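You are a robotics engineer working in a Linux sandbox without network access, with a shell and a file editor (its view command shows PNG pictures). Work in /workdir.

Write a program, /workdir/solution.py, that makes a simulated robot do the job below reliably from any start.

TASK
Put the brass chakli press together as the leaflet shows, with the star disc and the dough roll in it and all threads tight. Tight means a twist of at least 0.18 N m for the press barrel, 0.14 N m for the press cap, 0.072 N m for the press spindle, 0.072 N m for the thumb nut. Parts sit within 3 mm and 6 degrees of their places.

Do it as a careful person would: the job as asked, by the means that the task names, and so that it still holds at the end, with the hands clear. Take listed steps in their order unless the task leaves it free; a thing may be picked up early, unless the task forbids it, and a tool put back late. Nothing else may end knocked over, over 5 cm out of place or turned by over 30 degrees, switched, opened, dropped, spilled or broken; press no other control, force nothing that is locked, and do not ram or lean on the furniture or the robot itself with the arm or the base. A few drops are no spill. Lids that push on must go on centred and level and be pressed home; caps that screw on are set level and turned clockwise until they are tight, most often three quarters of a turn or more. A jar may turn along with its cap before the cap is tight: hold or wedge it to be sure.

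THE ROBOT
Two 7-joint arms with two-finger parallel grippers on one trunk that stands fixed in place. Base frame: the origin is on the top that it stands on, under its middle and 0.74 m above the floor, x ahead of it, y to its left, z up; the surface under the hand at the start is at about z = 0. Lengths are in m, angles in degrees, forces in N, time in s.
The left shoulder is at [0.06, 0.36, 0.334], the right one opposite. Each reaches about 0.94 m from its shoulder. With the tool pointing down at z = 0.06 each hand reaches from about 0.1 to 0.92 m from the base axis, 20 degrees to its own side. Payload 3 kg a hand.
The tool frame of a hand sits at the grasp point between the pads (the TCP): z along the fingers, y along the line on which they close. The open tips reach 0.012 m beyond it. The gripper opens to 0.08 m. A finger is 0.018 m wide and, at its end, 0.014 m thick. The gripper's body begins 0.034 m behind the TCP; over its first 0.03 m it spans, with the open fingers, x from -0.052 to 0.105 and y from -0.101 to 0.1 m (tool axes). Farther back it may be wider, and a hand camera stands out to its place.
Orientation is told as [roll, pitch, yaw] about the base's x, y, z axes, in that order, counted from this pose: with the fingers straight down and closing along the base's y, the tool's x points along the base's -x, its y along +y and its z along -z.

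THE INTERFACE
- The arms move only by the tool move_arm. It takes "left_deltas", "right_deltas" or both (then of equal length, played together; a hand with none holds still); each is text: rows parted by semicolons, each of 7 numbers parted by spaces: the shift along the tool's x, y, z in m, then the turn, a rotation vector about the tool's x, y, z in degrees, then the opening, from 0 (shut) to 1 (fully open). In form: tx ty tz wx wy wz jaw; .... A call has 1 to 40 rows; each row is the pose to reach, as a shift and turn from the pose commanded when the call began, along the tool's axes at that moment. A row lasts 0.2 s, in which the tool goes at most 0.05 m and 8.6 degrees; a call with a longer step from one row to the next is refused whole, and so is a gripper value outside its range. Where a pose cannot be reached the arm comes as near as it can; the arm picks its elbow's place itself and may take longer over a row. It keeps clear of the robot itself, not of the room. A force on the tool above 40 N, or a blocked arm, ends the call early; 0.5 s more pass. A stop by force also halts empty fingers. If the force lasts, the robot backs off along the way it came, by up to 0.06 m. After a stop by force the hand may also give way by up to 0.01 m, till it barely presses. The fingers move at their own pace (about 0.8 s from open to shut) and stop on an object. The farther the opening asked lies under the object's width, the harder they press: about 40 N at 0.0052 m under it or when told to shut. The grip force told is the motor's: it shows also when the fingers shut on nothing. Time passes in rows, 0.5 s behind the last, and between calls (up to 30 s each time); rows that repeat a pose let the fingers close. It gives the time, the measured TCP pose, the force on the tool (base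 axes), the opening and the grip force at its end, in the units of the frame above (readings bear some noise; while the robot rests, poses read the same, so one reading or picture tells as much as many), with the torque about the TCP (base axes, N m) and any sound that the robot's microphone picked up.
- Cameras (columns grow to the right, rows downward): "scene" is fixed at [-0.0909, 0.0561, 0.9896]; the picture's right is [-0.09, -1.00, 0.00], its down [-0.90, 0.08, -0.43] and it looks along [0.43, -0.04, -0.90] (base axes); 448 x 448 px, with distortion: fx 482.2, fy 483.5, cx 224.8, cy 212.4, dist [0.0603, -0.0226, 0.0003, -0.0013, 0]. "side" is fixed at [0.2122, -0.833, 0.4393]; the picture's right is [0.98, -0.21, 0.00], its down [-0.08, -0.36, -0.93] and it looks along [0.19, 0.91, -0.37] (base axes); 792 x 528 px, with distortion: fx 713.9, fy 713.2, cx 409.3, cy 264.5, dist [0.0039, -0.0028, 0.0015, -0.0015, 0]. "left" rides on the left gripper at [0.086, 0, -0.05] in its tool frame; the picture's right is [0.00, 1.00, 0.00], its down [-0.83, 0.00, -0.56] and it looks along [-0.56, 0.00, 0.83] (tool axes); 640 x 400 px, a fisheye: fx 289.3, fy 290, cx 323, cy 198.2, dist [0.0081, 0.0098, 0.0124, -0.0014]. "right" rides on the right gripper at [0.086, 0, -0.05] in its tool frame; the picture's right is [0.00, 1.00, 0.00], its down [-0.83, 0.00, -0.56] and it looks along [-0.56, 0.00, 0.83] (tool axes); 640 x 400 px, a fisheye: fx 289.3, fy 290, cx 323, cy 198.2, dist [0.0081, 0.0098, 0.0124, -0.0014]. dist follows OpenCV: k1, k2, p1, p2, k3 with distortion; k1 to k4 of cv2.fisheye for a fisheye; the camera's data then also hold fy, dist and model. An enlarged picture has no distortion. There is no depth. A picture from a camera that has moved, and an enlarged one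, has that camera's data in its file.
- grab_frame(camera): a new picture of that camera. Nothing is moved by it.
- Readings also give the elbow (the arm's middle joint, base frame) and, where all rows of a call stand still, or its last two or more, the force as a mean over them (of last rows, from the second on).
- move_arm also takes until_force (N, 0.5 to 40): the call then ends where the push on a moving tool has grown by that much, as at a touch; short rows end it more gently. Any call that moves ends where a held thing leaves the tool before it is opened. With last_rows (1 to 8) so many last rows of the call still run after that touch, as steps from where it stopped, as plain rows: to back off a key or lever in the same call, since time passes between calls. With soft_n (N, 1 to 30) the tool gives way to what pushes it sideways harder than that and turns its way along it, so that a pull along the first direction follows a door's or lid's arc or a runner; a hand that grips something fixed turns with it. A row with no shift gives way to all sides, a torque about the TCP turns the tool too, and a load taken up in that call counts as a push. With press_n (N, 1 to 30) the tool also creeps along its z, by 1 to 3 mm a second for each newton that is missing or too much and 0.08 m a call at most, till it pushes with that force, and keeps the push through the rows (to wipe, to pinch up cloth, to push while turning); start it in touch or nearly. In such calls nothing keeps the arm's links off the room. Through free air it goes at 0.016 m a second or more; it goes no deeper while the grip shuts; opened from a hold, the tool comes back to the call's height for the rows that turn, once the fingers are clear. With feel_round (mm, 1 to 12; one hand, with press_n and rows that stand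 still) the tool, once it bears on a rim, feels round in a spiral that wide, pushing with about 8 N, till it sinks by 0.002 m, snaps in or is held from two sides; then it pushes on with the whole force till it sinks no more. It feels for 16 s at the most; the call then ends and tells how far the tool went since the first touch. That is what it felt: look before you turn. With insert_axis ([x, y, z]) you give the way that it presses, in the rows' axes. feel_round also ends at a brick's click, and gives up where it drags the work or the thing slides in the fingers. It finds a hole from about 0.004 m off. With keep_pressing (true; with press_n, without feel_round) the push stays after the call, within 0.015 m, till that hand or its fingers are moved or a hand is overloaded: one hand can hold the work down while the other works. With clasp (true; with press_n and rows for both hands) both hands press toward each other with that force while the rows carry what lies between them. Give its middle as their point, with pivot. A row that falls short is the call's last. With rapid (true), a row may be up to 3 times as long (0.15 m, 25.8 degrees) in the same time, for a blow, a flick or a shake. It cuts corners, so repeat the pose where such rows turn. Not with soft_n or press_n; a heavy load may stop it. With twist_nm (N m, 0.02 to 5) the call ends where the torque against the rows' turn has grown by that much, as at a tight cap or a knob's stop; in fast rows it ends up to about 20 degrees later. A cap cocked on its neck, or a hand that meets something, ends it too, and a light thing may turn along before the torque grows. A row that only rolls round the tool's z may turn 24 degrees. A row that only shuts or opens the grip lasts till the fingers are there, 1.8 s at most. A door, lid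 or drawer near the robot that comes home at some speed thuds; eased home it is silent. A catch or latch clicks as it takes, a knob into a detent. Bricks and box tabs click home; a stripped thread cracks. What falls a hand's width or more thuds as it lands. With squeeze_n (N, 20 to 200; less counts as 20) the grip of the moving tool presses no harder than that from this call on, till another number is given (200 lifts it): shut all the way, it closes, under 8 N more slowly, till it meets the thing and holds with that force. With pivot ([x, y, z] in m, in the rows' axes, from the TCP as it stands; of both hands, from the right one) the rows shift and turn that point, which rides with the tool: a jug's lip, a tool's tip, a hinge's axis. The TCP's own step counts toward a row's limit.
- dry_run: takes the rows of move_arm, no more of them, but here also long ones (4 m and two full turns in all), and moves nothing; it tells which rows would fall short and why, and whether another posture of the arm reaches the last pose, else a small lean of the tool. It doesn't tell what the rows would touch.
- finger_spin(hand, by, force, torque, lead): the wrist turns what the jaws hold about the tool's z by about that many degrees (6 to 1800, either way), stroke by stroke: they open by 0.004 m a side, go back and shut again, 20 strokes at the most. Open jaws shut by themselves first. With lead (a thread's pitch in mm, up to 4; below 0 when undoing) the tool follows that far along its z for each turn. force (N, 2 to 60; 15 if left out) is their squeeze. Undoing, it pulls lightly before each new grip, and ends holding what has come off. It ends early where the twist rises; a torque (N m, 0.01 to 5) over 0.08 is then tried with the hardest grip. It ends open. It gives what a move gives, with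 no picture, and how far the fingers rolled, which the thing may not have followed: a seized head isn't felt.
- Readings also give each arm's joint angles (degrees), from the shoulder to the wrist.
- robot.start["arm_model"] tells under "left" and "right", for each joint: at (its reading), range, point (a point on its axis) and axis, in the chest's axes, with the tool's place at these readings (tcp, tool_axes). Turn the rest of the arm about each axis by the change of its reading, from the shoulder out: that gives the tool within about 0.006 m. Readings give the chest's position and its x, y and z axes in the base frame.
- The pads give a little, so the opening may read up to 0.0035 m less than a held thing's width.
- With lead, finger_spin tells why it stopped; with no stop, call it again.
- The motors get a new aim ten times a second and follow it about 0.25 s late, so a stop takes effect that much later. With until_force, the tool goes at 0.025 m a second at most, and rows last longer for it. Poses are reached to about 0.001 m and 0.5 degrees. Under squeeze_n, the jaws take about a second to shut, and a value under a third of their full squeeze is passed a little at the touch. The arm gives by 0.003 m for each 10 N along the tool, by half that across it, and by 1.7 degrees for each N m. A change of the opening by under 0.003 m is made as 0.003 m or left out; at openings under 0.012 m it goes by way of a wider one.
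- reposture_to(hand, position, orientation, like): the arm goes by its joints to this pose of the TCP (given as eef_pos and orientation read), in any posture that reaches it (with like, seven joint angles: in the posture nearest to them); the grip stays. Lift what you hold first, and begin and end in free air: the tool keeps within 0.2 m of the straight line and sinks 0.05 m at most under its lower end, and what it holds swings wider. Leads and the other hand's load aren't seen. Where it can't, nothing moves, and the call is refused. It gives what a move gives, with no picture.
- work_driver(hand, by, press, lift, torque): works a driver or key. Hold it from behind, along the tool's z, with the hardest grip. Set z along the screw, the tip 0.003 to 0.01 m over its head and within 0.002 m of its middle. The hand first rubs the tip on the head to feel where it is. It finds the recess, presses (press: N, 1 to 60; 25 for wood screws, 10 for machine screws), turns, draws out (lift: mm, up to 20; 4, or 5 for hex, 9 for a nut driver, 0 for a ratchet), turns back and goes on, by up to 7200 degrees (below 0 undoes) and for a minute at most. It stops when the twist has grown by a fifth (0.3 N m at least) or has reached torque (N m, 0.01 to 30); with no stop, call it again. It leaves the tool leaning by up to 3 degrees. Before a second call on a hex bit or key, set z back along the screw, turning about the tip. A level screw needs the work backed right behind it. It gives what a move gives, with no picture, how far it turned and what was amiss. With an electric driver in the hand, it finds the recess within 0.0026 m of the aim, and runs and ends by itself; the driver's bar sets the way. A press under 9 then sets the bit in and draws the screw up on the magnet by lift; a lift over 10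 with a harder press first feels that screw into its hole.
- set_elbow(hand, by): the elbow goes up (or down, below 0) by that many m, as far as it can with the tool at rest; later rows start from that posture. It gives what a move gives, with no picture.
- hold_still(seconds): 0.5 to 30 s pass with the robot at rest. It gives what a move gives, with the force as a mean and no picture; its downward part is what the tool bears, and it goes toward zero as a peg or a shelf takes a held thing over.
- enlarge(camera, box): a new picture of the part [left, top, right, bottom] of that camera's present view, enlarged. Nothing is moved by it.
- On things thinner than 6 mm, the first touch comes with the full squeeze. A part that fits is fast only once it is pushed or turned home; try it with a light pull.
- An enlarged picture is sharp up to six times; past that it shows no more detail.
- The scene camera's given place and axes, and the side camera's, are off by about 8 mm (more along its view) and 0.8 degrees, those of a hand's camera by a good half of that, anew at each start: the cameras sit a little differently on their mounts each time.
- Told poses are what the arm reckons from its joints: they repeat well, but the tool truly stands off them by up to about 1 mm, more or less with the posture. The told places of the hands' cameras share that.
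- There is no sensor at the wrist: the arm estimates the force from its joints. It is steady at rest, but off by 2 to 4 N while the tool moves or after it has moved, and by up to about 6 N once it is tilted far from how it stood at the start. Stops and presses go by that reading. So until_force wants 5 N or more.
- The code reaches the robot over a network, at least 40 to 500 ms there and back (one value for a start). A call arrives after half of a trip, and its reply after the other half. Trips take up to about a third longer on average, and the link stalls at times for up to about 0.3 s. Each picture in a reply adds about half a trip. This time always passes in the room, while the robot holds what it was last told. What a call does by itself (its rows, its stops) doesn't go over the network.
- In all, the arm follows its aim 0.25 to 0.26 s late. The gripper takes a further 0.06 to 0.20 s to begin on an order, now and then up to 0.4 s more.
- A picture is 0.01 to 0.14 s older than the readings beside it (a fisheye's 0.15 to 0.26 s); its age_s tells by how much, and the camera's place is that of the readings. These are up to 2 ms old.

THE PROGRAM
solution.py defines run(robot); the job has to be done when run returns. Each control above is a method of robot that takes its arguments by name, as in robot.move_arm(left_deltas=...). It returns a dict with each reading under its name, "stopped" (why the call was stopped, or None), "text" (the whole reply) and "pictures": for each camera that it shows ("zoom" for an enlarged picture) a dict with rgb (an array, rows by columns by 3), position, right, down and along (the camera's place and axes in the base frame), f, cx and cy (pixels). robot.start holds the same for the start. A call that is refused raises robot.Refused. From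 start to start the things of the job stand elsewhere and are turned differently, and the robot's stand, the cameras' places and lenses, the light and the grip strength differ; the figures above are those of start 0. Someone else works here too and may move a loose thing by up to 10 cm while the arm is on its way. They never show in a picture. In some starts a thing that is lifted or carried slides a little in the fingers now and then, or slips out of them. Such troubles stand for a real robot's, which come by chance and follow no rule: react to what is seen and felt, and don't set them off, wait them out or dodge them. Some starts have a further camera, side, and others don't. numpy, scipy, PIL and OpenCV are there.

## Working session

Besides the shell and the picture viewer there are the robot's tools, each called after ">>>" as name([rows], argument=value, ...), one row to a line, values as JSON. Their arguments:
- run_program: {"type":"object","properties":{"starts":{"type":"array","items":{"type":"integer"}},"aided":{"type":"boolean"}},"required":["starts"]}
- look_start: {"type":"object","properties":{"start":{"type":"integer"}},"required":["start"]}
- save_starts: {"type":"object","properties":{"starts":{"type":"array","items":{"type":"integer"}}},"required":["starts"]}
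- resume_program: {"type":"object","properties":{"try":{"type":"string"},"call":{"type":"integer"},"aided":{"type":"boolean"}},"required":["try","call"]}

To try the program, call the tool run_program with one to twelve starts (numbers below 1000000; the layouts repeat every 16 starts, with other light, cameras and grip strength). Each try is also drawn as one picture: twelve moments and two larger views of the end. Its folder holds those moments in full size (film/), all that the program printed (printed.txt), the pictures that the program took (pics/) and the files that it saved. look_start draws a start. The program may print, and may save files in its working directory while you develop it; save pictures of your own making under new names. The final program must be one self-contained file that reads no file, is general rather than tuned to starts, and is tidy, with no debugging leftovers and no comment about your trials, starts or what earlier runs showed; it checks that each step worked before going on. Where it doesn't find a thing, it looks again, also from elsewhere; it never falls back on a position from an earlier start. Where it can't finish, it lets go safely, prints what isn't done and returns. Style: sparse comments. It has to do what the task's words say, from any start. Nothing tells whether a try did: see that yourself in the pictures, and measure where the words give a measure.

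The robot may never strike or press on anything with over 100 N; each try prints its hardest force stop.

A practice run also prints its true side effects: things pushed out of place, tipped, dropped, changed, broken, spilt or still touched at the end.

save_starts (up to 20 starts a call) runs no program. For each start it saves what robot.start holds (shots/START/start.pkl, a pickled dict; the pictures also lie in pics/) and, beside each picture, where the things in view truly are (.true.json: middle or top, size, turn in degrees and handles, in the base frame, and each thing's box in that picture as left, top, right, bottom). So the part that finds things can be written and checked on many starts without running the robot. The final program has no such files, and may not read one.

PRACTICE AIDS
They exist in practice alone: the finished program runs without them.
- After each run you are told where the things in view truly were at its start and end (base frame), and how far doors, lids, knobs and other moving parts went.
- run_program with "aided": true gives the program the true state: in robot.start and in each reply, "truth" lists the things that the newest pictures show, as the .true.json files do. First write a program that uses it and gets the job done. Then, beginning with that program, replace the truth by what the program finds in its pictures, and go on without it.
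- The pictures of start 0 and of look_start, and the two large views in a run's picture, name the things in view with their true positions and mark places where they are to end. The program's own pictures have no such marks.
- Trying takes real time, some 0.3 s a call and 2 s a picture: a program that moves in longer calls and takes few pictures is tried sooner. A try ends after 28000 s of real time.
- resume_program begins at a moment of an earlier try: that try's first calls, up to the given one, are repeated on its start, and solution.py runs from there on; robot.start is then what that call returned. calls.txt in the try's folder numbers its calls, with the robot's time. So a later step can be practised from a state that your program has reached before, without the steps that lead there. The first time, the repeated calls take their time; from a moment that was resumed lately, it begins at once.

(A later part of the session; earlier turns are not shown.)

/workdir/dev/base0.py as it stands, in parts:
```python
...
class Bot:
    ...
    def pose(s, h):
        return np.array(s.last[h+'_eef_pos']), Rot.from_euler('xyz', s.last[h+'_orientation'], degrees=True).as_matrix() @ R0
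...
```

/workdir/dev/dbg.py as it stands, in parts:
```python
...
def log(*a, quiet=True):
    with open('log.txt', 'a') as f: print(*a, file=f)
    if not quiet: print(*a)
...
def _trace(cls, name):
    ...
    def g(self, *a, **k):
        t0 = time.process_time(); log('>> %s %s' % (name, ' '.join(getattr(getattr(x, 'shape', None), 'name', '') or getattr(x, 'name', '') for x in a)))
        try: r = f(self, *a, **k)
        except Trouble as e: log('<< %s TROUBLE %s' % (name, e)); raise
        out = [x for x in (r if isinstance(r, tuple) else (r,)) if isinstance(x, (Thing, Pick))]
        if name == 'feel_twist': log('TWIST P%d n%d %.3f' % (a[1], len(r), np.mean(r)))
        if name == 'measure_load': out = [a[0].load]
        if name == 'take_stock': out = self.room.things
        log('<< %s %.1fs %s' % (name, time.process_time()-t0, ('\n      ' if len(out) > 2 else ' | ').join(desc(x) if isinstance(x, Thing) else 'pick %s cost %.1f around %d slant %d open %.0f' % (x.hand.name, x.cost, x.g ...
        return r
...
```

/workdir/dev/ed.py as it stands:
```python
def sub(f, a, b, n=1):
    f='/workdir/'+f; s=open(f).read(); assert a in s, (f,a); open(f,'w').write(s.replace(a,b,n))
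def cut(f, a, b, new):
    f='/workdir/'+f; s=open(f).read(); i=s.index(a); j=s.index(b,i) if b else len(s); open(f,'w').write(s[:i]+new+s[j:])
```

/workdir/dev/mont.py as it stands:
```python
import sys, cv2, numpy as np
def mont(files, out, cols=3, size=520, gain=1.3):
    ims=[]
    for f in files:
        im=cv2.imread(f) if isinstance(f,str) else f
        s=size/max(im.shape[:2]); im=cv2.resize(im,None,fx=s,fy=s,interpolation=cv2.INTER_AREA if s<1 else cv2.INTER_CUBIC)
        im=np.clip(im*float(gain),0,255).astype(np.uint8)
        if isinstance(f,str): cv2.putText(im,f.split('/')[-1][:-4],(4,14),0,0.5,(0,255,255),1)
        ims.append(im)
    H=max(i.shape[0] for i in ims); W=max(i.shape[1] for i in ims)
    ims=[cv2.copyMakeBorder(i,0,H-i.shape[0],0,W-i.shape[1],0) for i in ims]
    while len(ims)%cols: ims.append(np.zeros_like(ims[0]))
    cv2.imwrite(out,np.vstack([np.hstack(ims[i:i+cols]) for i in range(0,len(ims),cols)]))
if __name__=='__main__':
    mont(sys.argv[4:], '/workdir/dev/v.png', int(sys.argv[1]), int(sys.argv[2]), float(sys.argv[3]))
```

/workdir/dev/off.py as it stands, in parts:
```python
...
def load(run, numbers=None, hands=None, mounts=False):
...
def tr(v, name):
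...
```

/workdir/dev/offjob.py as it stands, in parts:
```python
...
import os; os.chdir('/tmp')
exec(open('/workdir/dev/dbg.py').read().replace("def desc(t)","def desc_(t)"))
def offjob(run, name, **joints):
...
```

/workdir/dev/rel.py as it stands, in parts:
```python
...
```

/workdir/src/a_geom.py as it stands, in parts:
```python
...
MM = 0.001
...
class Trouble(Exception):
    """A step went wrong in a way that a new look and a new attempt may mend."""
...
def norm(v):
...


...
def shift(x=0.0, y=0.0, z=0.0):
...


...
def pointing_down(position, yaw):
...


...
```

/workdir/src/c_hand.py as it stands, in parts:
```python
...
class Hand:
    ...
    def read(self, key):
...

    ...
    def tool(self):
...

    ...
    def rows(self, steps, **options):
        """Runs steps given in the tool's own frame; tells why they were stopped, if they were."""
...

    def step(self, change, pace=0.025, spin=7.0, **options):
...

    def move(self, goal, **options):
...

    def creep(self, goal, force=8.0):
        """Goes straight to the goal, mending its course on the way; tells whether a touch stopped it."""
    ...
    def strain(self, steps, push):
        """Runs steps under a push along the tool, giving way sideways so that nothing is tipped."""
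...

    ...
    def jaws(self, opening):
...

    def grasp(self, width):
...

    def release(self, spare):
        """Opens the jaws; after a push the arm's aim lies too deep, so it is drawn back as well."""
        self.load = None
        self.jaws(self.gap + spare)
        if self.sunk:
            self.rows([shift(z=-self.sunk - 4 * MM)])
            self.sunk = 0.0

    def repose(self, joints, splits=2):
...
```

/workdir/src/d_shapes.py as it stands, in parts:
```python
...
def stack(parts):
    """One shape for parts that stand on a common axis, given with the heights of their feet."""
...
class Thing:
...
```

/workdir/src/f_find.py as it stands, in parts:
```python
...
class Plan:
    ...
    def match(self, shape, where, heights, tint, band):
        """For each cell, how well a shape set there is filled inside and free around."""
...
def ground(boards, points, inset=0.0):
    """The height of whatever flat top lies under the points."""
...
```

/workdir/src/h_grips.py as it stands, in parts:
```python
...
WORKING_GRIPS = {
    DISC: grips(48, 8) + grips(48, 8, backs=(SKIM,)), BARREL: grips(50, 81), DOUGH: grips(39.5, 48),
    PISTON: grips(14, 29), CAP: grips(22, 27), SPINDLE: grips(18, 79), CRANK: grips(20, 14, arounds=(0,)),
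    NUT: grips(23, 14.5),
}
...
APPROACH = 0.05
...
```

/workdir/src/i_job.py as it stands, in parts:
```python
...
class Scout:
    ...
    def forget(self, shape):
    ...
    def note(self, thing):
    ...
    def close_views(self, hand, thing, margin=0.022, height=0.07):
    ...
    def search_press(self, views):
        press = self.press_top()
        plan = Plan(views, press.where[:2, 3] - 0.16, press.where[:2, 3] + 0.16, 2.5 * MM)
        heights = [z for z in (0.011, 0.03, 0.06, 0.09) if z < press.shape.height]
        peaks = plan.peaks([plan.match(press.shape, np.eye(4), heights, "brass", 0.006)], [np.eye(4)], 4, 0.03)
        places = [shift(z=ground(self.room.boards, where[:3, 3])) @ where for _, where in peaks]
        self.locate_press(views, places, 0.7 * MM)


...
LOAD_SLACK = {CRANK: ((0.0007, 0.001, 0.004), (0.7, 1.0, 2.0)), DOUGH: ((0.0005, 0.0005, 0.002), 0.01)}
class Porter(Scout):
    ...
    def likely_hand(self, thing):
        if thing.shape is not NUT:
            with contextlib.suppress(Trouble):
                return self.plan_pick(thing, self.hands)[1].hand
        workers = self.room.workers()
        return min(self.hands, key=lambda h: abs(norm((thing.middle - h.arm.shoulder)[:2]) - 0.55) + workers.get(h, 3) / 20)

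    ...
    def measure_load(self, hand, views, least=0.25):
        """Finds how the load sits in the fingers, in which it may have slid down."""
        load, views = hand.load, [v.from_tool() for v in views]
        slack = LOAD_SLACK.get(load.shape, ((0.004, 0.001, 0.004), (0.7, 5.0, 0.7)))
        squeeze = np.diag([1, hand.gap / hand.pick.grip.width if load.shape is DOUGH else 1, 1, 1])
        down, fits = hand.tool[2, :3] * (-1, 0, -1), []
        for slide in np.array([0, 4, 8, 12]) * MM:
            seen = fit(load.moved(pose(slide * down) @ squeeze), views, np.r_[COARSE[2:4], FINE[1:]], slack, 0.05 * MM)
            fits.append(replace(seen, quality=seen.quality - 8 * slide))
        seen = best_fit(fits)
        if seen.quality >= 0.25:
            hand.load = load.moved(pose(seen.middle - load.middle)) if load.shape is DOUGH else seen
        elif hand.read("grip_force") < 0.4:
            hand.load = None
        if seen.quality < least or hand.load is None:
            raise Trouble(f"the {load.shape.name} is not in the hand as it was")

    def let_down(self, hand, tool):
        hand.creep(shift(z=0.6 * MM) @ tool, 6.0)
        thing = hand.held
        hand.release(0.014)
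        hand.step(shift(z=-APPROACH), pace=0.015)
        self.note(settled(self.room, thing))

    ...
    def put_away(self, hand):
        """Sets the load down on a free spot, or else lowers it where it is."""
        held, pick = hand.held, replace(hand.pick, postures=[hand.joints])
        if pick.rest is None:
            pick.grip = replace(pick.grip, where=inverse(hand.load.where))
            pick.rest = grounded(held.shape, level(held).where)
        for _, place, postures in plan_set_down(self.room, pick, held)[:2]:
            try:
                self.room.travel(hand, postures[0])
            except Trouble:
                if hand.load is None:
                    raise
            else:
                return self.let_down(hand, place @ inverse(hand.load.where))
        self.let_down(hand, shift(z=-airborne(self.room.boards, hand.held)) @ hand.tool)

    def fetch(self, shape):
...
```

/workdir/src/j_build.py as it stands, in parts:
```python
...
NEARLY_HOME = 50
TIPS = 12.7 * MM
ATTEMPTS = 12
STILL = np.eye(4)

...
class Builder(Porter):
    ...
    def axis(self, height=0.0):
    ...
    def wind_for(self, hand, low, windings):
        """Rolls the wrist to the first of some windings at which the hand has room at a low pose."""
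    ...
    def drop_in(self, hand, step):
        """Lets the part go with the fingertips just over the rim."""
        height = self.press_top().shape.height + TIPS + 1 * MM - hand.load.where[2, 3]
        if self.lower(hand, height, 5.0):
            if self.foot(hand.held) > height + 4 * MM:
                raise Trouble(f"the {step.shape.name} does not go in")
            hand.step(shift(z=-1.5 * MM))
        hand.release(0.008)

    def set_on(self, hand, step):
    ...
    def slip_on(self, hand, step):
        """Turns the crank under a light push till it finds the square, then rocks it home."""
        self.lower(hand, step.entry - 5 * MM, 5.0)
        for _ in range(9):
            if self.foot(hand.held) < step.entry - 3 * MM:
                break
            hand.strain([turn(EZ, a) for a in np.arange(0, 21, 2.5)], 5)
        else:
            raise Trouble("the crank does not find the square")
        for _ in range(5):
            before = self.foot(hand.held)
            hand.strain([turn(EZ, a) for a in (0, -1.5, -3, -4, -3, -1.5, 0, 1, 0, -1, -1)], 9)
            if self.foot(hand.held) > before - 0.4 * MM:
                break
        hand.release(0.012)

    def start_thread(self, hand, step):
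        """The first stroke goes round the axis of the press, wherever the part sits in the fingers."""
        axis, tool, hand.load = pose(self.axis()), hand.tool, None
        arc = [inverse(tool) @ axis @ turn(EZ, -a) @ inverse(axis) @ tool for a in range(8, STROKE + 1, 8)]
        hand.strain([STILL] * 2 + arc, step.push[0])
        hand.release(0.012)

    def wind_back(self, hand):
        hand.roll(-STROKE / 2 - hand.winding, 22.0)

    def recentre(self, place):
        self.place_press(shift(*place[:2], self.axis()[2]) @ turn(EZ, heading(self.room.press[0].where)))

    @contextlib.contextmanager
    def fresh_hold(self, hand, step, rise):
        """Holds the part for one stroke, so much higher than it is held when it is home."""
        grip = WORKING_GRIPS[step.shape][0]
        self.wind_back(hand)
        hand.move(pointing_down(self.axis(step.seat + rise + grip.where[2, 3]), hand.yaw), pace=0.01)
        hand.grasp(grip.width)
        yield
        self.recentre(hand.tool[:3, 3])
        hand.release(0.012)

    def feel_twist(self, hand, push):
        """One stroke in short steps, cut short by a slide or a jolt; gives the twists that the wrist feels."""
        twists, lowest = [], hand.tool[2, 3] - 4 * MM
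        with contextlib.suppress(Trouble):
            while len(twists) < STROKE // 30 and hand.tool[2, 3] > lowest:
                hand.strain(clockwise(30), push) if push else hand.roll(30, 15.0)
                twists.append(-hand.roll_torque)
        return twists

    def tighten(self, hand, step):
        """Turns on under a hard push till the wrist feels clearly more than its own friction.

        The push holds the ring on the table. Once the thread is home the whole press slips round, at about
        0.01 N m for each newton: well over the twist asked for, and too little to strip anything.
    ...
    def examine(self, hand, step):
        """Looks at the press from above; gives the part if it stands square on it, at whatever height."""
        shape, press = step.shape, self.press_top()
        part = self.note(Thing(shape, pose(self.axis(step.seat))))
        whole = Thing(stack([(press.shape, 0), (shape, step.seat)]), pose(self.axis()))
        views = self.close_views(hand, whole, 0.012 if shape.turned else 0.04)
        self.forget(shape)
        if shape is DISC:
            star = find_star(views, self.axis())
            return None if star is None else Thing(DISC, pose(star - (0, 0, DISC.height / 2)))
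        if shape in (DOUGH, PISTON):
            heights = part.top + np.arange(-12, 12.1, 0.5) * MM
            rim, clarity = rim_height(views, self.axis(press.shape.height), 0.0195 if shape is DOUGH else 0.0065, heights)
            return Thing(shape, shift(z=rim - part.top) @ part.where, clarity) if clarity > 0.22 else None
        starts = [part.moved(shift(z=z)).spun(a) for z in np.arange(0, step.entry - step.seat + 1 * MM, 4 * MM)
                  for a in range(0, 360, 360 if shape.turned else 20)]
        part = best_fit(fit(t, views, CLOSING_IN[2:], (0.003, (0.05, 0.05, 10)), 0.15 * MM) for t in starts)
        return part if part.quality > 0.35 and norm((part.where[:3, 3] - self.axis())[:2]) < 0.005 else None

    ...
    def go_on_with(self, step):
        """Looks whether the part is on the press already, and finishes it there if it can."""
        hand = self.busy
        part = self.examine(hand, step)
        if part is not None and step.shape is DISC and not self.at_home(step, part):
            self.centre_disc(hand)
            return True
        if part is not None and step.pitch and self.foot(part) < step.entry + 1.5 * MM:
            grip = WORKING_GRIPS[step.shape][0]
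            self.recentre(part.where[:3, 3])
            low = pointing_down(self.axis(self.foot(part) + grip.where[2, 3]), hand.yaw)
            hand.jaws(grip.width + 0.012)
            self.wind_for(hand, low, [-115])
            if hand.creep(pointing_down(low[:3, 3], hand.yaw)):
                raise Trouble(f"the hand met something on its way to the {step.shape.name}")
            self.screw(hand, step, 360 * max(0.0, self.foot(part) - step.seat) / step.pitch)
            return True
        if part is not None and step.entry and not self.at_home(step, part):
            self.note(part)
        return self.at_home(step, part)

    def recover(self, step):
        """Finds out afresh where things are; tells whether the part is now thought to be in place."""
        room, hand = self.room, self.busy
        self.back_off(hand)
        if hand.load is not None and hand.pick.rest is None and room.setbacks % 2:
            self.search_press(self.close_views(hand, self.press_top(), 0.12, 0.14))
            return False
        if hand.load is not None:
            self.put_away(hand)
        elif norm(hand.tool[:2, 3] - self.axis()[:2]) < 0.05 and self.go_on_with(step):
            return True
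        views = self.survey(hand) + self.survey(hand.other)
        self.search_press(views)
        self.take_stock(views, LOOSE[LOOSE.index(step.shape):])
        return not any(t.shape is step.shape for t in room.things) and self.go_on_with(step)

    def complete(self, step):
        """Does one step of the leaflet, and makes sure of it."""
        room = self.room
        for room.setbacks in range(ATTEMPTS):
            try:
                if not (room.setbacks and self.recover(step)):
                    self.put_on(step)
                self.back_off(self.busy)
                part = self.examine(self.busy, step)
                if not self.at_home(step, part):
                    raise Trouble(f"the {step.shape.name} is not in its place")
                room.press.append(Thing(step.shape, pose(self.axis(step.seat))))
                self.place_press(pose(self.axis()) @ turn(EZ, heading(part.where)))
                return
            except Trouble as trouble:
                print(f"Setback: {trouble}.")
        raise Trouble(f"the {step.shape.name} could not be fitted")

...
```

```bash
cd /workdir && ls runs/055_start10 | grep -v "^v[0-9]" ; ls runs/055_start10/film; sed -n '540,556p' runs/055_start10/calls.txt | cut -c1-200; grep -n "#54[0-9] \|#55[0-4] " runs/055_start10/log.txt | cut -c1-420; python3 - <<'EOF'
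exec(open('/workdir/dev/off.py').read())
V,H=load('055_start7',None,mounts=True)
for k,v in enumerate(V):
    if 30<k<46:
        t=tr(v,'barrel'); r=tr(v,'ring'); print(k+1,np.round(v.tool[:3,3]*1000,1),t['centre'],t['tilt'],r['centre'])
EOF
```

```text
calls.txt
film
film.png
log.txt
pics
printed.txt
solution.py
state_barrel.pkl
state_dough.pkl
state_known.pkl
state_piston.pkl
state_star.pkl
00_0s.png
01_34s.png
02_69s.png
03_127s.png
04_184s.png
05_258s.png
06_380s.png
07_522s.png
08_722s.png
09_849s.png
10_993s.png
11_1141s.png
540 795.2 s move_arm
541 796.2 s move_arm
542 797.5 s move_arm
543 798.9 s move_arm
544 800.2 s move_arm
545 801.5 s move_arm
546 802.9 s move_arm
547 804.2 s move_arm
548 805.6 s move_arm
549 807.0 s move_arm
550 808.6 s move_arm
551 809.3 s move_arm
552 811.9 s move_arm
553 813.0 s move_arm
554 814.4 s move_arm
555 815.3 s move_arm
556 816.7 s move_arm
984:   #540 move_arm 2 rows to -0.0002 0 0.0135 0.2 0.1 0 0.42  -> l t795.2 p[0.2867, -0.0232, 0.1126] o[0.2, 0.0, 10.8] F[1.0, 1.4, -0.5] Tz-0.10 gap0.0338 g0.1 q[31, 9, 27, 148, -10, 25, 77]  
985:   #541 move_arm 1 rows to 0 0 0 0 0 0 0  -> l t796.2 p[0.2866, -0.0228, 0.1126] o[0.1, 0.0, 10.3] F[0.5, 2.4, -0.9] Tz-0.05 gap0.0216 g25.7 q[31, 9, 27, 148, -10, 25, 77]  
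987:   #542 move_arm 4 rows to 0 0 0 0 0 30 0 {'press_n': 29.0, 'soft_n': 2} -> l t797.5 p[0.2866, -0.0227, 0.1122] o[0.0, -0.4, -19.2] F[-1.8, 2.6, 25.3] Tz-0.24 gap0.0216 g25.2 q[26, 9, 31, 148, -12, 24, 49]  
988:   #543 move_arm 4 rows to 0 0 0 0 0 30 0 {'press_n': 29.0, 'soft_n': 2} -> l t798.9 p[0.2867, -0.023, 0.112] o[0.2, -0.5, -49.2] F[0.5, -0.2, 28.6] Tz-0.04 gap0.0216 g25.8 q[21, 10, 36, 148, -15, 24, 21]  
989:   #544 move_arm 4 rows to 0 0 0 0 0 30 0 {'press_n': 29.0, 'soft_n': 2} -> l t800.2 p[0.2862, -0.0218, 0.1116] o[0.8, -0.5, -79.0] F[-0.7, -0.1, 26.1] Tz-0.37 gap0.0210 g26.0 q[16, 10, 40, 148, -18, 24, -6]  
990:   #545 move_arm 4 rows to 0 0 0 0 0 30 0 {'press_n': 29.0, 'soft_n': 2} -> l t801.5 p[0.287, -0.0227, 0.1114] o[0.9, -0.3, -108.8] F[0.9, 0.1, 28.0] Tz-0.38 gap0.0210 g25.8 q[11, 12, 45, 148, -21, 24, -34]  
991:   #546 move_arm 4 rows to 0 0 0 0 0 30 0 {'press_n': 29.0, 'soft_n': 2} -> l t802.9 p[0.2889, -0.0222, 0.1116] o[1.2, -0.3, -138.7] F[5.8, 1.3, 32.5] Tz-0.19 gap0.0216 g25.8 q[4, 13, 51, 148, -25, 24, -62]  
992:   #547 move_arm 4 rows to 0 0 0 0 0 30 0 {'press_n': 29.0, 'soft_n': 2} -> l t804.2 p[0.2885, -0.023, 0.1114] o[1.3, 0.1, -168.5] F[-0.4, -3.0, 30.5] Tz-0.23 gap0.0210 g25.8 q[-2, 16, 56, 147, -30, 26, -88]  
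993:   #548 move_arm 4 rows to 0 0 0 0 0 30 0 {'press_n': 29.0, 'soft_n': 2} -> l t805.6 p[0.2883, -0.0235, 0.1113] o[1.3, -0.3, 162.0] F[0.5, 1.2, 32.1] Tz-0.17 gap0.0210 g25.9 q[-9, 20, 62, 146, -36, 28, -114]  
994:   #549 move_arm 4 rows to 0 0 0 0 0 30 0 {'press_n': 29.0, 'soft_n': 2} -> l t807.0 p[0.2865, -0.0248, 0.1111] o[1.7, -0.5, 131.7] F[-1.1, -4.7, 26.4] Tz-0.20 gap0.0208 g26.0 q[-14, 25, 67, 145, -42, 32, -140]  
997:   #550 move_arm 1 rows to 0 0 0 0 0 0 0.41  -> l t808.6 p[0.2864, -0.0248, 0.1107] o[1.7, -0.5, 131.7] F[0.6, -0.7, -0.3] Tz-0.17 gap0.0330 g0.2 q[-14, 25, 67, 145, -42, 32, -140]  
998:   #551 move_arm 1 rows to 0 0 -0.0156 0 0 0 0.41  -> l t809.3 p[0.287, -0.0201, 0.1174] o[1.1, -0.6, 131.7] F[0.7, 0.3, -0.6] Tz-0.09 gap0.0330 g0.1 q[-17, 24, 70, 146, -41, 33, -141]  
999:   #552 move_arm 10 rows to 0 0 0 0 0 144.3 0.41  -> l t811.9 p[0.288, -0.0214, 0.1234] o[-0.9, 1.2, -11.9] F[1.4, 2.1, 15.0] Tz-0.12 gap0.0328 g0.0 q[22, 7, 36, 148, -7, 26, 51]  
1000:   #553 move_arm 2 rows to 0.0005 -0.0035 0.0115 -0.9 -1.2 0.01 0.41  -> l t813.0 p[0.2904, -0.0279, 0.124] o[-1.7, -0.1, -11.7] F[-0.3, 1.6, 2.9] Tz-0.16 gap0.0330 g0.1 q[22, 8, 35, 148, -8, 25, 53] STOP in row 2 (left hand): the force on the tool passed its limit at 44 N (the readings are from after the stop); cmd 
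1001:   #554 move_arm 1 rows to 0 0 0 0 0 0 0  -> l t814.4 p[0.2902, -0.0274, 0.1242] o[-1.2, -0.4, -12.2] F[0.4, 0.2, 3.2] Tz-0.10 gap0.0000 g20.7 q[23, 8, 35, 148, -9, 25, 54]  
32 [285.4  30.2  84. ] [0.411, -0.296, 0.033] 90 [0.285, 0.03, 0.007]
33 [ 411.3 -296.2  126.5] [0.411, -0.296, 0.033] 90 [0.285, 0.03, 0.007]
34 [ 411.6 -296.6  126.2] [0.411, -0.296, 0.033] 90 [0.285, 0.03, 0.007]
35 [ 407.9 -327.3   83.1] [0.411, -0.296, 0.033] 90 [0.285, 0.03, 0.007]
36 [ 319.4 -136.3   83.2] [0.351, -0.14, 0.083] 90 [0.285, 0.03, 0.007]
37 [ 351.2 -139.4  127.9] [0.35, -0.142, 0.033] 90 [0.285, 0.03, 0.007]
38 [ 351.  -139.2  128.3] [0.35, -0.142, 0.033] 90 [0.285, 0.03, 0.007]
39 [ 406.6 -146.    73.6] [0.35, -0.142, 0.033] 90 [0.285, 0.03, 0.007]
40 [ 349.7 -119.9  131.6] [0.349, -0.12, 0.102] 1 [0.285, 0.03, 0.007]
41 [ 349.9 -120.   168. ] [0.351, -0.119, 0.053] 0 [0.285, 0.03, 0.007]
42 [ 350. -120.  168.] [0.351, -0.119, 0.053] 0 [0.285, 0.03, 0.007]
43 [ 350.9 -118.9  139.3] [0.351, -0.119, 0.053] 0 [0.285, 0.03, 0.007]
44 [284.5  29.9 205.2] [0.284, 0.031, 0.169] 0 [0.285, 0.03, 0.007]
45 [284.7  29.7 205.6] [0.285, 0.03, 0.169] 0 [0.285, 0.03, 0.007]
46 [289.9  34.2 104.9] [0.287, 0.032, 0.069] 5 [0.285, 0.03, 0.007]
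```

```bash
cd /workdir && cat > /tmp/t1.py <<'EOF'
exec(open('/workdir/dev/off.py').read())
import re
for f in sorted(glob.glob('/workdir/runs/0[45]*/log.txt')):
    run=f.split('/')[-2]; cur=None; picklean=None; rows={}
    for l in open(f):
        m=re.match(r'\s+fit\(pick_up\).* lean (\S+)',l)
        if m: picklean=float(m[1])
        if l.startswith('>> aim'): cur=[]
        elif cur is not None:
            m=re.match(r'\s+#\d+ view (\d+)',l)
            if m: cur.append(int(m[1]))
            m=re.match(r'<< measure_load \S+ (.*?)\s+foot \[([^]]*)\] lean (\S+) axis \[([^]]*)\].* q (\S+)',l)
            if m:
                V,H=load(run,cur[-1:],mounts=True); name=m[1]
                if V[0].truth:
                    t=tr(V[0],name); tl=min(t['tilt'],180-t['tilt'])
                    rows.setdefault(name,[]).append('%.1f>%.1f/%d(z%.1f q%s)'%(min(picklean,180-picklean) if picklean is not None else -1,180-float(m[3]),tl,float(m[2].split()[2]),m[5][1:]))
                cur=None
            if l.startswith('<< aim'): cur=None
    if rows: print(run,' | '.join(k[:4]+' '+' '.join(v) for k,v in rows.items()))
EOF
python3 /tmp/t1.py; cat src/g_motion.py
```

```text
042_start3 cap 0.0>0.1/0(z26.2 q.83) | spin 0.2>1.3/1(z79.2 q.80)
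048_start1 star 0.0>0.4/1(z8.3 q.96) | barr 0.0>0.5/0(z78.4 q.49) | doug 0.0>0.3/1(z48.6 q.00) | pist 0.0>0.2/1(z33.9 q.67) | cap 0.0>0.1/1(z26.9 q.84) | spin 0.1>1.1/1(z79.1 q.84) | cran 0.0>0.4/3(z13.4 q.69) | thum 0.0>0.7/0(z15.7 q.72)
048_start3 star 0.0>0.2/0(z8.3 q.98) | barr 0.0>0.8/1(z78.1 q.47) | doug 0.0>0.3/0(z48.1 q.00) | pist 0.0>0.3/1(z29.3 q.97) | cap 0.0>0.4/0(z26.1 q.82) | spin 0.1>0.8/1(z79.4 q.84) | cran 0.0>0.3/1(z13.7 q.86) | thum 0.0>0.6/0(z14.4 q.99)
048_start4 star 0.0>0.2/0(z8.6 q.98) | barr 0.0>0.2/0(z78.0 q.53)
048_start9 star 0.0>0.4/1(z8.3 q.96) | barr 0.0>0.3/0(z78.1 q.50)
053_start11 star 0.0>0.3/0(z9.2 q.98) | barr 0.0>1.2/0(z81.4 q.50) | doug 0.0>0.1/0(z47.4 q.00) | pist 0.0>0.5/0(z29.4 q.97) | cap 0.0>0.3/0(z26.5 q.78) | spin 0.0>0.6/0(z78.5 q.86) | cran 0.0>0.8/1(z13.8 q.91) | thum 0.0>0.5/0(z13.4 q.99)
053_start4 star 0.0>0.1/0(z8.8 q.98) | barr 0.0>0.6/0(z80.7 q.56) | doug 0.0>0.5/1(z48.0 q.00) | pist 0.0>0.9/0(z29.2 q.98) | cap 0.0>0.4/0(z27.1 q.84) | spin 0.1>1.0/0(z78.1 q.94) | cran 0.0>0.2/0(z14.3 q.91) | thum 14.7>1.0/15(z14.5 q.38) 0.0>0.6/0(z14.5 q.00)
053_start5 star 0.0>0.2/0(z8.7 q.99) | barr 0.0>0.3/1(z81.5 q.51) | doug 0.0>0.0/0(z47.6 q.00) | pist 0.0>0.5/1(z29.6 q.96) | cap 0.0>0.0/1(z26.6 q.83) | spin 0.1>1.3/0(z78.5 q.92) | cran 0.0>0.3/1(z13.8 q.93) | thum 0.0>0.6/1(z14.2 q.99)
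053_start9 star 0.0>0.4/1(z8.9 q.98) | barr 0.0>0.1/0(z81.1 q.51) | doug 0.0>0.4/1(z48.6 q.00) | pist 0.0>1.1/0(z29.8 q.89) | cap 0.0>0.2/1(z26.9 q.86) | spin 0.1>1.4/0(z79.1 q.94) | cran 0.0>0.5/1(z13.7 q.95) | thum 0.0>0.8/1(z14.5 q.99)
055_start10 star 0.0>0.4/1(z8.9 q.98) | barr 0.0>1.1/1(z81.7 q.54) | doug 0.0>0.4/1(z47.3 q.00) | pist 13.3>0.7/0(z28.8 q.00) | cap 0.0>0.1/1(z27.2 q.79)
055_start2 star 0.0>0.1/0(z8.9 q.99) | barr 0.0>0.5/1(z82.1 q.41) | doug 0.0>0.3/0(z47.8 q.00) | pist 0.0>0.5/1(z30.3 q.97) | cap 0.0>0.2/0(z27.6 q.83) | spin 0.1>1.0/0(z79.1 q.90) | cran 0.0>0.4/1(z14.5 q.85) | thum 0.0>0.5/0(z14.8 q.98)
055_start7 star 0.0>0.3/1(z8.4 q.98) | barr 0.0>4.4/0(z82.8 q.49)
055_start8 star 0.0>0.0/0(z11.0 q.99) | barr 0.0>0.2/0(z81.2 q.53) | doug 0.0>0.4/1(z48.0 q.00) | pist 0.0>0.5/0(z29.9 q.91) | cap 0.0>0.3/1(z26.9 q.87) | spin 0.1>1.0/0(z92.0 q.87) | cran 0.0>0.6/3(z13.7 q.63) | thum 0.0>0.4/0(z14.0 q.97)


# ---------------------------------------------------------------- keeping clear

def hand_balls(gap):
    """The gripper as balls (x, y, z, radius) in the tool's frame; the pads come first."""
    half = gap / 2 / MM
    pads = [(x, side * (half + y), z, 3) for side in (-1, 1) for x in (-6, 0, 6) for y in (3, 11) for z in (9, 2, -5)]
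    rest = [(x, side * (half + y), z, 7) for side in (-1, 1) for x in (-4, 4)
            for y, z in ((13, -13), (15, -21), (10, -29), (20, -29))]
    rest += [(x, y, -44, 10) for x in (-12, 12) for y in range(-91, 92, 14)]
    rest += [(x, y, z, 18) for y in range(-84, 85, 21) for z in (-55, -78, -100)
             for x in (np.interp(abs(y), (16, 84), (-34, -12)), np.interp(abs(y), (40, 84), (17, 11)))]
    rest += [(93, 0, -61, 25), (62, 0, -78, 12), (42, 0, -85, 12), (-40, 35, -135, 28), (-40, -35, -135, 28)]
    return np.array(pads + rest) * MM


PAD_BALLS = 36
POST = np.array([(0.02, 0, 0.04, 0.07), (0.035, 0, 0.09, 0.05)] + [(0, 0, z, 0.045) for z in np.arange(0.12, 0.9, 0.04)])


def between(points, radii, balls):
    squares = np.sum(points ** 2, -1)[..., None] + np.sum(balls[:, :3] ** 2, -1) - 2 * points @ balls[:, :3].T
    return (np.sqrt(np.maximum(squares, 0)) - balls[:, 3]).min(axis=-1) - radii


class Room:
    """What is known to stand on the table, and the ways round it."""

    def __init__(self, hands):
        self.hands = hands
        self.leaflet = None
        self.boards, self.stands, self.things, self.press = [], [], [], []
        feet = [(*hand.arm.shoulder[:2], z, 0.104) for hand in hands for z in np.arange(0.0, 0.19, 0.03)]
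        self.solid = np.vstack([POST, feet] + [hand.arm.column for hand in hands])
        self.barred = {hand: [] for hand in hands}
        self.setbacks, self.dice = 0, np.random.default_rng(0)

    def whim(self, size=None):
        """A chance cost, so that what has failed is not done again in just the same way."""
        return 0.5 * min(self.setbacks, 3) * self.dice.random(size)

    def workers(self):
        """The hands that can work at the press, each with a handicap: near its shoulder an arm folds up too far."""
        apart = {hand: norm((self.press[0].where[:3, 3] - hand.arm.shoulder)[:2]) for hand in self.hands}
        return {hand: 3 * ramp(distance, 0.45, 0.33) for hand, distance in apart.items() if distance > 0.33}

    def clearance(self, points, radii, skip=(), floor=True, extra=None):
        """The least distance of each set of balls from the table, the robot's trunk and all things.

        An extra thing stands in for the known one of its shape.
        """
        radii = np.broadcast_to(radii, points.shape[:-1])
        room = np.minimum(points[..., 2] - radii if floor else np.inf, between(points, radii, self.solid))
        if self.leaflet is not None:
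            unseen_corner = np.max([0.38 - points[..., 0], 0.55 - np.abs(points[..., 1]), points[..., 2] - 0.4], axis=0)
            behind_leaflet = self.leaflet.middle[0] + 0.09 - points[..., 0]
            room = np.minimum(room, np.minimum(unseen_corner, behind_leaflet) - radii)
        things = [t for t in self.things if extra is None or t.shape is not extra.shape]
        for thing in [self.leaflet, *self.boards, *self.stands, *things, extra, *self.press]:
            if thing is not None and thing.shape not in skip:
                near = norm(points - thing.middle) - radii < thing.shape.reach + 0.1
                room[near] = np.minimum(room[near], thing.distance(points[near]) - radii[near])
        return room.min(axis=-1)

    def tool_clearance(self, tools, gap, load=None, **options):
        balls = hand_balls(gap)
        if load is not None:
            points = apply(load.where, load.shape.points[::9])
            balls = np.vstack([balls, np.column_stack([points, np.zeros(len(points))])])
        tools = np.asarray(tools)
        return np.concatenate([self.clearance(balls[:, :3] @ part[:, :3, :3].transpose(0, 2, 1) + part[:, None, :3, 3],
                                              balls[:, 3], **options) for part in np.array_split(tools, len(tools) // 200 + 1)])

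    def arm_clearance(self, hand, postures, planning=False):
        """How far an arm stays from the room, itself and the other arm, which plans take as parked."""
        arm, other = hand.arm, hand.other
        idle = PARKED if planning else other.joints
        links, tools = arm.balls(postures), arm.forward(postures)
        balls = hand_balls(FULL_GAP)[PAD_BALLS::3]
        palm = balls[:, :3] @ tools[:, :3, :3].transpose(0, 2, 1) + tools[:, None, :3, 3]
        outer = arm.link_of > 3
        room = self.clearance(links[:, outer], arm.radii[outer])
        room = np.minimum(room, between(links, arm.radii, POST).min(axis=1))
        neighbour = np.vstack([np.c_[other.arm.balls(idle)[0], other.arm.radii],
                               np.c_[apply(other.arm.forward(idle)[0], balls[:, :3]), balls[:, 3]]])
        for points, radii in ((links, arm.radii), (palm, balls[:, 3])):
            room = np.minimum(room, between(points, radii, neighbour).min(axis=1) - 0.012)
        inner = slice(0, 10)
        own = norm(palm[:, :, None] - links[:, None, inner]) - balls[:, 3, None] - arm.radii[inner]
        return np.minimum(room, own.min(axis=(1, 2)))

    def allowed(self, hand, postures):
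        """Which postures are not among those that the arm has failed to get to."""
        return np.all(np.abs(postures[:, None] - np.reshape(self.barred[hand], (-1, 7))).max(axis=2) > 4, axis=1)

    def postures(self, hand, paths, near=None):
        """For each path of tool poses the easiest clear postures along it, and a cost (inf where there are none)."""
        paths = np.asarray(paths)
        q, cost = hand.arm.postures(paths[:, 0])
        kinds = cost.shape[1]
        q, cost = q.reshape(-1, 7), cost.ravel()
        if near is not None:
            cost = cost + norm((q - near) * (1, 1, 1, 1, 1, 1, 0.4)) / 150
        along = np.repeat(q[:, None], paths.shape[1], axis=1)
        for k in range(paths.shape[1]):
            live = np.flatnonzero(np.isfinite(cost))
            if len(live) == 0:
                break
            if k:
                along[live, k], reached = hand.arm.solve(paths[live // kinds, k], along[live, k - 1], rounds=8)
                fine = reached & (hand.arm.margin(along[live, k]).min(axis=1) > 2.5)
                cost[live] += np.where(fine, np.maximum(0, hand.arm.strain(along[live, k]) - cost[live]), np.inf)
            room = self.arm_clearance(hand, along[live, k], planning=True)
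            cost[live] += np.where((room > 0.004) & self.allowed(hand, along[live, k]), 1 - ramp(room, 0.004, 0.03), np.inf)
        best = cost.reshape(-1, kinds).argmin(axis=1) + kinds * np.arange(len(paths))
        return along[best], cost[best]

    def passable(self, hand, a, b, margin):
        count = int(np.abs(b - a).max() / 2.5) + 2
        postures = np.linspace(a, b, count)
        tools = hand.arm.forward(postures)
        places = tools[:, :3, 3]
        needed = np.minimum(margin + 0.1 * norm(places - places[0]), margin + 0.1 * norm(places - places[-1]))
        return bool(places[:, 2].min() > min(places[0, 2], places[-1, 2], 0.35) - 0.02
                    and np.all(self.tool_clearance(tools, hand.opening, hand.load) >= np.minimum(needed, 0.025))
                    and np.all(self.arm_clearance(hand, postures) >= min(margin, 0.002)))

    def stops(self, hand, ends, scatter):
        """Clear postures that may lie on a way between two others: above and behind them, or at random round them."""
        arm, tools = hand.arm, hand.arm.forward(ends)
        if scatter:
            aside = [pose(offset) @ tool for tool in tools for offset in self.dice.normal((0, 0, 0.08), 0.08, (10, 3))]
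            others = np.repeat(ends, 10, axis=0) + self.dice.normal(0, 20, (20, 7))
        else:
            aside = [shift(z=rise) @ tool @ shift(z=-back) for tool in tools
                     for rise, back in ((0.05, 0), (0.12, 0), (0.22, 0), (0, 0.08))]
            sides = (tools[:, 1, 3].mean(), *tools[:, 1, 3])
            found, cost = self.postures(hand, [[pointing_down((x, y, z), 0)] for x in (0.3, 0.42) for y in sides for z in (0.3, 0.42)])
            others = [PARKED] + [np.append(q[0, :6], ends[:, 6].mean()) for q in found[np.isfinite(cost)]]
        found, reached = arm.solve(np.array(aside), np.repeat(ends, len(aside) // 2, axis=0), 0.5, 20)
        found = np.vstack([found[reached], others])
        return found[(self.tool_clearance(arm.forward(found), hand.opening, hand.load) > 0.012) & self.allowed(hand, found)
                     & (self.arm_clearance(hand, found) > 0.003) & (arm.margin(found).min(axis=1) > 3)]

    def route(self, hand, goal):
        """Postures that lead to the goal without a touch. A leg is checked only once it lies on the shortest way."""
        stops, clear, blocked = np.array([hand.joints, goal]), set(), []
        margin = min(0.008, self.tool_clearance(hand.arm.forward(stops), hand.opening, hand.load).min() - 0.002,
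                     self.arm_clearance(hand, stops).min() - 0.002)
        for round_ in range(4):
            if round_:
                stops = np.vstack([stops, self.stops(hand, stops[:2], round_ > 1)])
            lengths = np.abs(stops[:, None] - stops).max(axis=2) + 25
            while len(blocked) < 600:
                for a, b in blocked:
                    lengths[a, b] = lengths[b, a] = np.inf
                after, way = dijkstra(lengths, indices=1, return_predecessors=True)[1], [0]
                while after[way[-1]] >= 0:
                    way.append(after[way[-1]])
                if len(way) == 1:
                    break
                for leg in zip(way, way[1:]):
                    if leg not in clear and not self.passable(hand, *stops[list(leg)], margin):
                        blocked.append(leg)
                        break
                    clear.add(leg)
                else:
                    return stops[way[1:]]
        self.barred[hand].append(goal)
        raise Trouble(f"no clear way for the {hand.name} arm")

    def drive(self, hand, goal):
        if np.abs(goal - hand.joints).max() > (3.0 if goal is PARKED else 0.3):
            for posture in self.route(hand, goal):
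                try:
                    hand.repose(posture)
                except Refusal:
                    self.barred[hand].append(posture)
                    raise

    def travel(self, hand, goal):
        self.drive(hand.other, PARKED)
        self.drive(hand, goal)

    def look(self, hand, points, margin):
        holders = [t for t in self.stands if t.shape is HOLDER]
        return hand.look(points, margin, [*self.things, *self.press, *holders])

    def circle(self, hand, tools, swing):
        """Two clear postures at the lowest of some tool poses, with the wrist rolled between them, or None."""
        paths = np.array([[tool @ turn(EZ, roll) for roll in (0, swing / 2, swing)] for tool in tools])
        near = self.tool_clearance(paths.reshape(-1, 4, 4), hand.opening, hand.load)
        paths = paths[near.reshape(-1, 3).min(axis=1) > 0.012]
        if len(paths):
            postures, cost = self.postures(hand, paths, hand.joints)
            if np.isfinite(cost.min()):
                return postures[np.argmin(cost + 20 * paths[:, 0, 2, 3] + self.whim(len(cost))), [0, 2]]
        return None

    def vantage(self, hand, eyes, target):
        """The easiest clear posture in which the camera looks at the target from one of the given places."""
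        tools = np.array([frame(eye, np.subtract(target, eye)) @ turn(EZ, roll) @ turn(EX, -10) @ inverse(LENS)
                          for eye in eyes for roll in range(0, 360, 30)])
        tools = tools[self.tool_clearance(tools, hand.opening, hand.load) > 0.02]
        if len(tools):
            found, cost = self.postures(hand, tools[:, None], hand.joints)
            cost = cost + (angle(tools[:, :3, 2], -EZ) / 45) ** 2
            if np.isfinite(cost.min()):
                return found[cost.argmin(), 0]
        raise Trouble(f"the {hand.name} camera cannot get to look there")
```

```bash
cd /workdir && cat > /tmp/e5.py <<'EOF'
exec(open('/workdir/dev/ed.py').read())
sub('src/c_hand.py', '''    def release(self, spare):
        """Opens the jaws; after a push the arm's aim lies too deep, so it is drawn back as well."""
        self.load = None
        self.jaws(self.gap + spare)
        if self.sunk:
            self.rows([shift(z=-self.sunk - 4 * MM)])
            self.sunk = 0.0
''', '''    def release(self, spare, back):
        """Opens the jaws and draws them back, the farther after a push, which leaves the arm's aim too deep."""
        self.load = None
        self.jaws(self.gap + spare)
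        back, self.sunk = back + self.sunk, 0.0
        self.step(shift(z=-back), pace=0.015)
''')
sub('src/i_job.py', '''        hand.release(0.014)
        hand.step(shift(z=-APPROACH), pace=0.015)
''', '''        hand.release(0.014, APPROACH)
''')
sub('src/i_job.py', '''        slack = LOAD_SLACK.get(load.shape, ((0.004, 0.001, 0.004), (0.7, 5.0, 0.7)))
''', '''        swing = 0.7 if hand.pick.rest is None else 5.0
        slack = LOAD_SLACK.get(load.shape, ((0.004, 0.001, 0.004), (0.7, swing, 0.7)))
''')
sub('src/i_job.py', '''        places = [shift(z=ground(self.room.boards, where[:3, 3])) @ where for _, where in peaks]
''', '''        places = [shift(z=ground(self.room.boards, where[:3, 3])) @ where for _, where in peaks
                  if all(norm((t.middle - where[:3, 3])[:2]) > 0.02 for t in self.room.things)]
''')
sub('src/i_job.py', '''[np.eye(4)], 4, 0.03)
        places''', '''[np.eye(4)], 6, 0.03)
        places''')
J='src/j_build.py'
sub(J, '''TIPS = 12.7 * MM
''', '''TIPS = 12.7 * MM
WIDE, CLEAR = 0.026, 0.026
''')
sub(J, '''        hand.release(0.008)
''', '''        hand.release(0.008, CLEAR)
''')
sub(J, '''                break
        hand.release(0.012)
''', '''                break
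        hand.release(0.012, CLEAR)
''')
sub(J, '''step.push[0])
        hand.release(0.012)
''', '''step.push[0])
        hand.release(WIDE, CLEAR)
''')
cut(J, '''    @contextlib.contextmanager
    def fresh_hold''', '''    def feel_twist''', '''    @contextlib.contextmanager
    def fresh_hold(self, hand, step, rise):
        """Holds the part for one stroke, so much higher than it is held when it is home.

        The wrist rolls back above the part: a finger that brushed it meanwhile would fling it out.
        """
        grip = WORKING_GRIPS[step.shape][0]
        self.wind_back(hand)
        low = pointing_down(self.axis(step.seat + rise + grip.where[2, 3]), hand.yaw)
        if hand.move(low, pace=0.005, until_force=10) and hand.tool[2, 3] > low[2, 3] + 5 * MM:
            raise Trouble(f"the hand met something on its way to the {step.shape.name}")
        hand.grasp(grip.width)
        yield
        self.recentre(hand.tool[:3, 3])
        hand.release(WIDE, CLEAR)

''')
sub(J, '''        with contextlib.suppress(Trouble):
            while len(twists)''', '''        with contextlib.suppress(Trouble):
            if push:
                hand.strain([STILL] * 2, 0.55 * push)
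            while len(twists)''')
sub(J, '''        part = self.note(Thing(shape, pose(self.axis(step.seat))))
        whole = Thing(stack([(press.shape, 0), (shape, step.seat)]), pose(self.axis()))
        views = self.close_views(hand, whole, 0.012 if shape.turned else 0.04)
        self.forget(shape)
''', '''        part = Thing(shape, pose(self.axis(step.seat)))
        whole = Thing(stack([(press.shape, 0), (shape, step.seat)]), pose(self.axis()))
        self.room.things.append(part)
        try:
            views = self.close_views(hand, whole, 0.012 if shape.turned else 0.04)
        finally:
            self.room.things.remove(part)
''')
sub(J, '''        if hand.load is None:
            hand.release(0.012)
        if hand.tool[2, 3] < 0.26:
            way = shift(z=0.06) @ hand.tool if hand.load else hand.tool @ shift(z=-0.06)
            hand.move(way, pace=0.015)
''', '''        back = float(np.clip(0.3 - hand.tool[2, 3], 0.0, 0.06))
        if hand.load is None:
            hand.release(0.012, back)
        else:
            hand.move(shift(z=back) @ hand.tool, pace=0.015)
''')
sub(J, '''            hand.jaws(grip.width + 0.012)
            self.wind_for(hand, low, [-115])
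            if hand.creep(pointing_down(low[:3, 3], hand.yaw)):
''', '''            hand.jaws(grip.width + WIDE)
            self.wind_for(hand, low, [-115])
            if hand.creep(pointing_down(low[:3, 3] + (0, 0, CLEAR), hand.yaw)):
''')
sub(J, '''        return not any(t.shape is step.shape for t in room.things) and self.go_on_with(step)
''', '''        return not any(t.shape is step.shape and t.quality > 0.6 for t in room.things) and self.go_on_with(step)
''')
sub(J, '''                room.press.append(Thing(step.shape''', '''                self.forget(step.shape)
                room.press.append(Thing(step.shape''')
sub('dev/dbg.py', "np.mean(r)))", "np.mean(r or [0])))")
EOF
python3 /tmp/e5.py; grep -n "release(" src/*.py; cat dev/offjob.py; grep -n "view [0-9]*$\|<< search_press" runs/055_start7/log.txt | sed -n '46,60p'; dev/sum.sh 055_start2 055_start8; python3 dev/rel.py 2>/dev/null | tail -20
```

```text
src/c_hand.py:171:    def release(self, spare, back):
src/i_job.py:281:        hand.release(0.014, APPROACH)
src/j_build.py:110:        hand.release(0.008, CLEAR)
src/j_build.py:138:        hand.release(0.012, CLEAR)
src/j_build.py:145:        hand.release(WIDE, CLEAR)
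src/j_build.py:167:        hand.release(WIDE, CLEAR)
src/j_build.py:278:            hand.release(0.012, back)
exec(open('/workdir/dev/off.py').read())
import os; os.chdir('/tmp')
exec(open('/workdir/dev/dbg.py').read().replace("def desc(t)","def desc_(t)"))
def offjob(run, name, **joints):
    robot=types.SimpleNamespace(start={}); job=restore(robot,run,name)
    for h in job.hands: setq(h, np.array(joints.get(h.name,PARKED),float))
    return job
def setq(h,q):
    T=h.arm.forward(q)[0]; h.readings.update({h.name+'_joint angles':q,h.name+'_eef_pos':T[:3,3],h.name+'_orientation':Rotation.from_matrix(T[:3,:3]@TOOL_DOWN).as_euler('xyz',degrees=True),h.name+'_finger_gap':h.opening})
def views_of(run,job,nums):
    V,H=load(run,nums,hands={h.name:h for h in job.hands}); return V
def show(ims,cols=2,size=800): mont(ims,'/workdir/dev/v.png',cols,size,1.0)
332:   #189 view 45
350:   #195 view 46
386:   #210 view 47
389:   #213 view 48
397:   #216 view 49
400:   #219 view 50
403:   #222 view 51
409:   #226 view 52
412:   #229 view 53
415:   #232 view 54
420:<< search_press 0.6s 
434:   #236 view 55
437:   #239 view 56
457:   #244 view 57
460:   #247 view 58
== 055_start2
CHECKPOINT known call 66 t 101.0
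<< examine 1.1s star disc foot [285.5 30.5 3. ] lean 0.0 head 0.0 q 0.00
CHECKPOINT star call 107 t 161.4
<< pick_up TROUBLE the hand met something on its way to the barrel
TWIST P0 n8 0.024
TWIST P21 n8 0.145
TWIST P21 n8 0.154
<< examine 0.4s barrel foot [286.4 32.6 5. ] lean 0.0 head 3.0 q 0.87
CHECKPOINT barrel call 298 t 544.3
<< examine 0.3s dough roll foot [286.9 32.3 3.5] lean 0.0 head 0.0 q 0.85
CHECKPOINT dough call 345 t 616.4
<< examine 0.2s piston foot [286.7 32.4 54.6] lean 0.0 head 0.0 q 0.44
CHECKPOINT piston call 390 t 686.5
TWIST P0 n8 0.055
TWIST P29 n8 0.265
TWIST P29 n8 0.221
<< examine 0.5s cap foot [290.3 33.3 85. ] lean 0.0 head 0.5 q 0.93
CHECKPOINT cap call 481 t 841.2
TWIST P0 n8 -0.036
TWIST P18 n8 0.149
TWIST P18 n8 0.156
<< examine 0.6s spindle foot [291.7 31.6 87.8] lean 0.0 head 1.3 q 0.85
CHECKPOINT spindle call 599 t 1047.3
<< examine 4.8s crank foot [291.9 30.8 169. ] lean 0.0 head -82.9 q 0.73
CHECKPOINT crank call 676 t 1185.7
TWIST P0 n8 0.103
TWIST P15 n8 0.180
TWIST P15 n8 0.194
<< examine 0.5s thumb nut foot [293.1 31.4 183. ] lean 0.0 head 0.8 q 0.76
CHECKPOINT thumb call 807 t 1416.2
== 055_start8
CHECKPOINT known call 66 t 95.8
<< examine 1.2s star disc foot [236. -19.8 2. ] lean 0.0 head 0.0 q 0.00
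CHECKPOINT star call 108 t 153.9
TWIST P0 n8 0.024
TWIST P13 n8 0.075
TWIST P13 n8 0.105
<< examine 0.4s barrel foot [231. -18. 5.4] lean 0.0 head 1.2 q 0.82
CHECKPOINT barrel call 242 t 391.7
<< pick_up TROUBLE the dough roll slipped in the hand
<< examine 0.3s dough roll foot [231.2 -18.5 3.5] lean 0.0 head 0.0 q 0.76
CHECKPOINT dough call 298 t 471.6
<< examine 0.3s piston foot [231.3 -18.7 54.6] lean 0.0 head 0.0 q 0.44
CHECKPOINT piston call 342 t 532.1
TWIST P0 n8 -0.005
TWIST P29 n8 0.291
TWIST P29 n8 0.321
<< examine 0.6s cap foot [229.3 -20.6 84.8] lean 0.0 head 0.2 q 0.94
CHECKPOINT cap call 463 t 728.7
TWIST P0 n8 0.035
TWIST P18 n8 0.195
TWIST P18 n3 0.117
TWIST P18 n8 0.192
<< examine 0.6s spindle foot [230.1 -23.7 88. ] lean 0.0 head -0.6 q 0.63
CHECKPOINT spindle call 587 t 930.4
<< pick_up TROUBLE the crank is not where it was
<< examine 3.6s crank foot [230.2 -23.6 168.9] lean 0.0 head -52.5 q 0.74
CHECKPOINT crank call 727 t 1181.3
TWIST P0 n8 0.033
TWIST P12 n8 0.145
TWIST P12 n8 0.144
<< examine 0.5s thumb nut foot [231.6 -26. 183. ] lean 0.0 head 2.6 q 0.85
CHECKPOINT thumb call 854 t 1391.8
```

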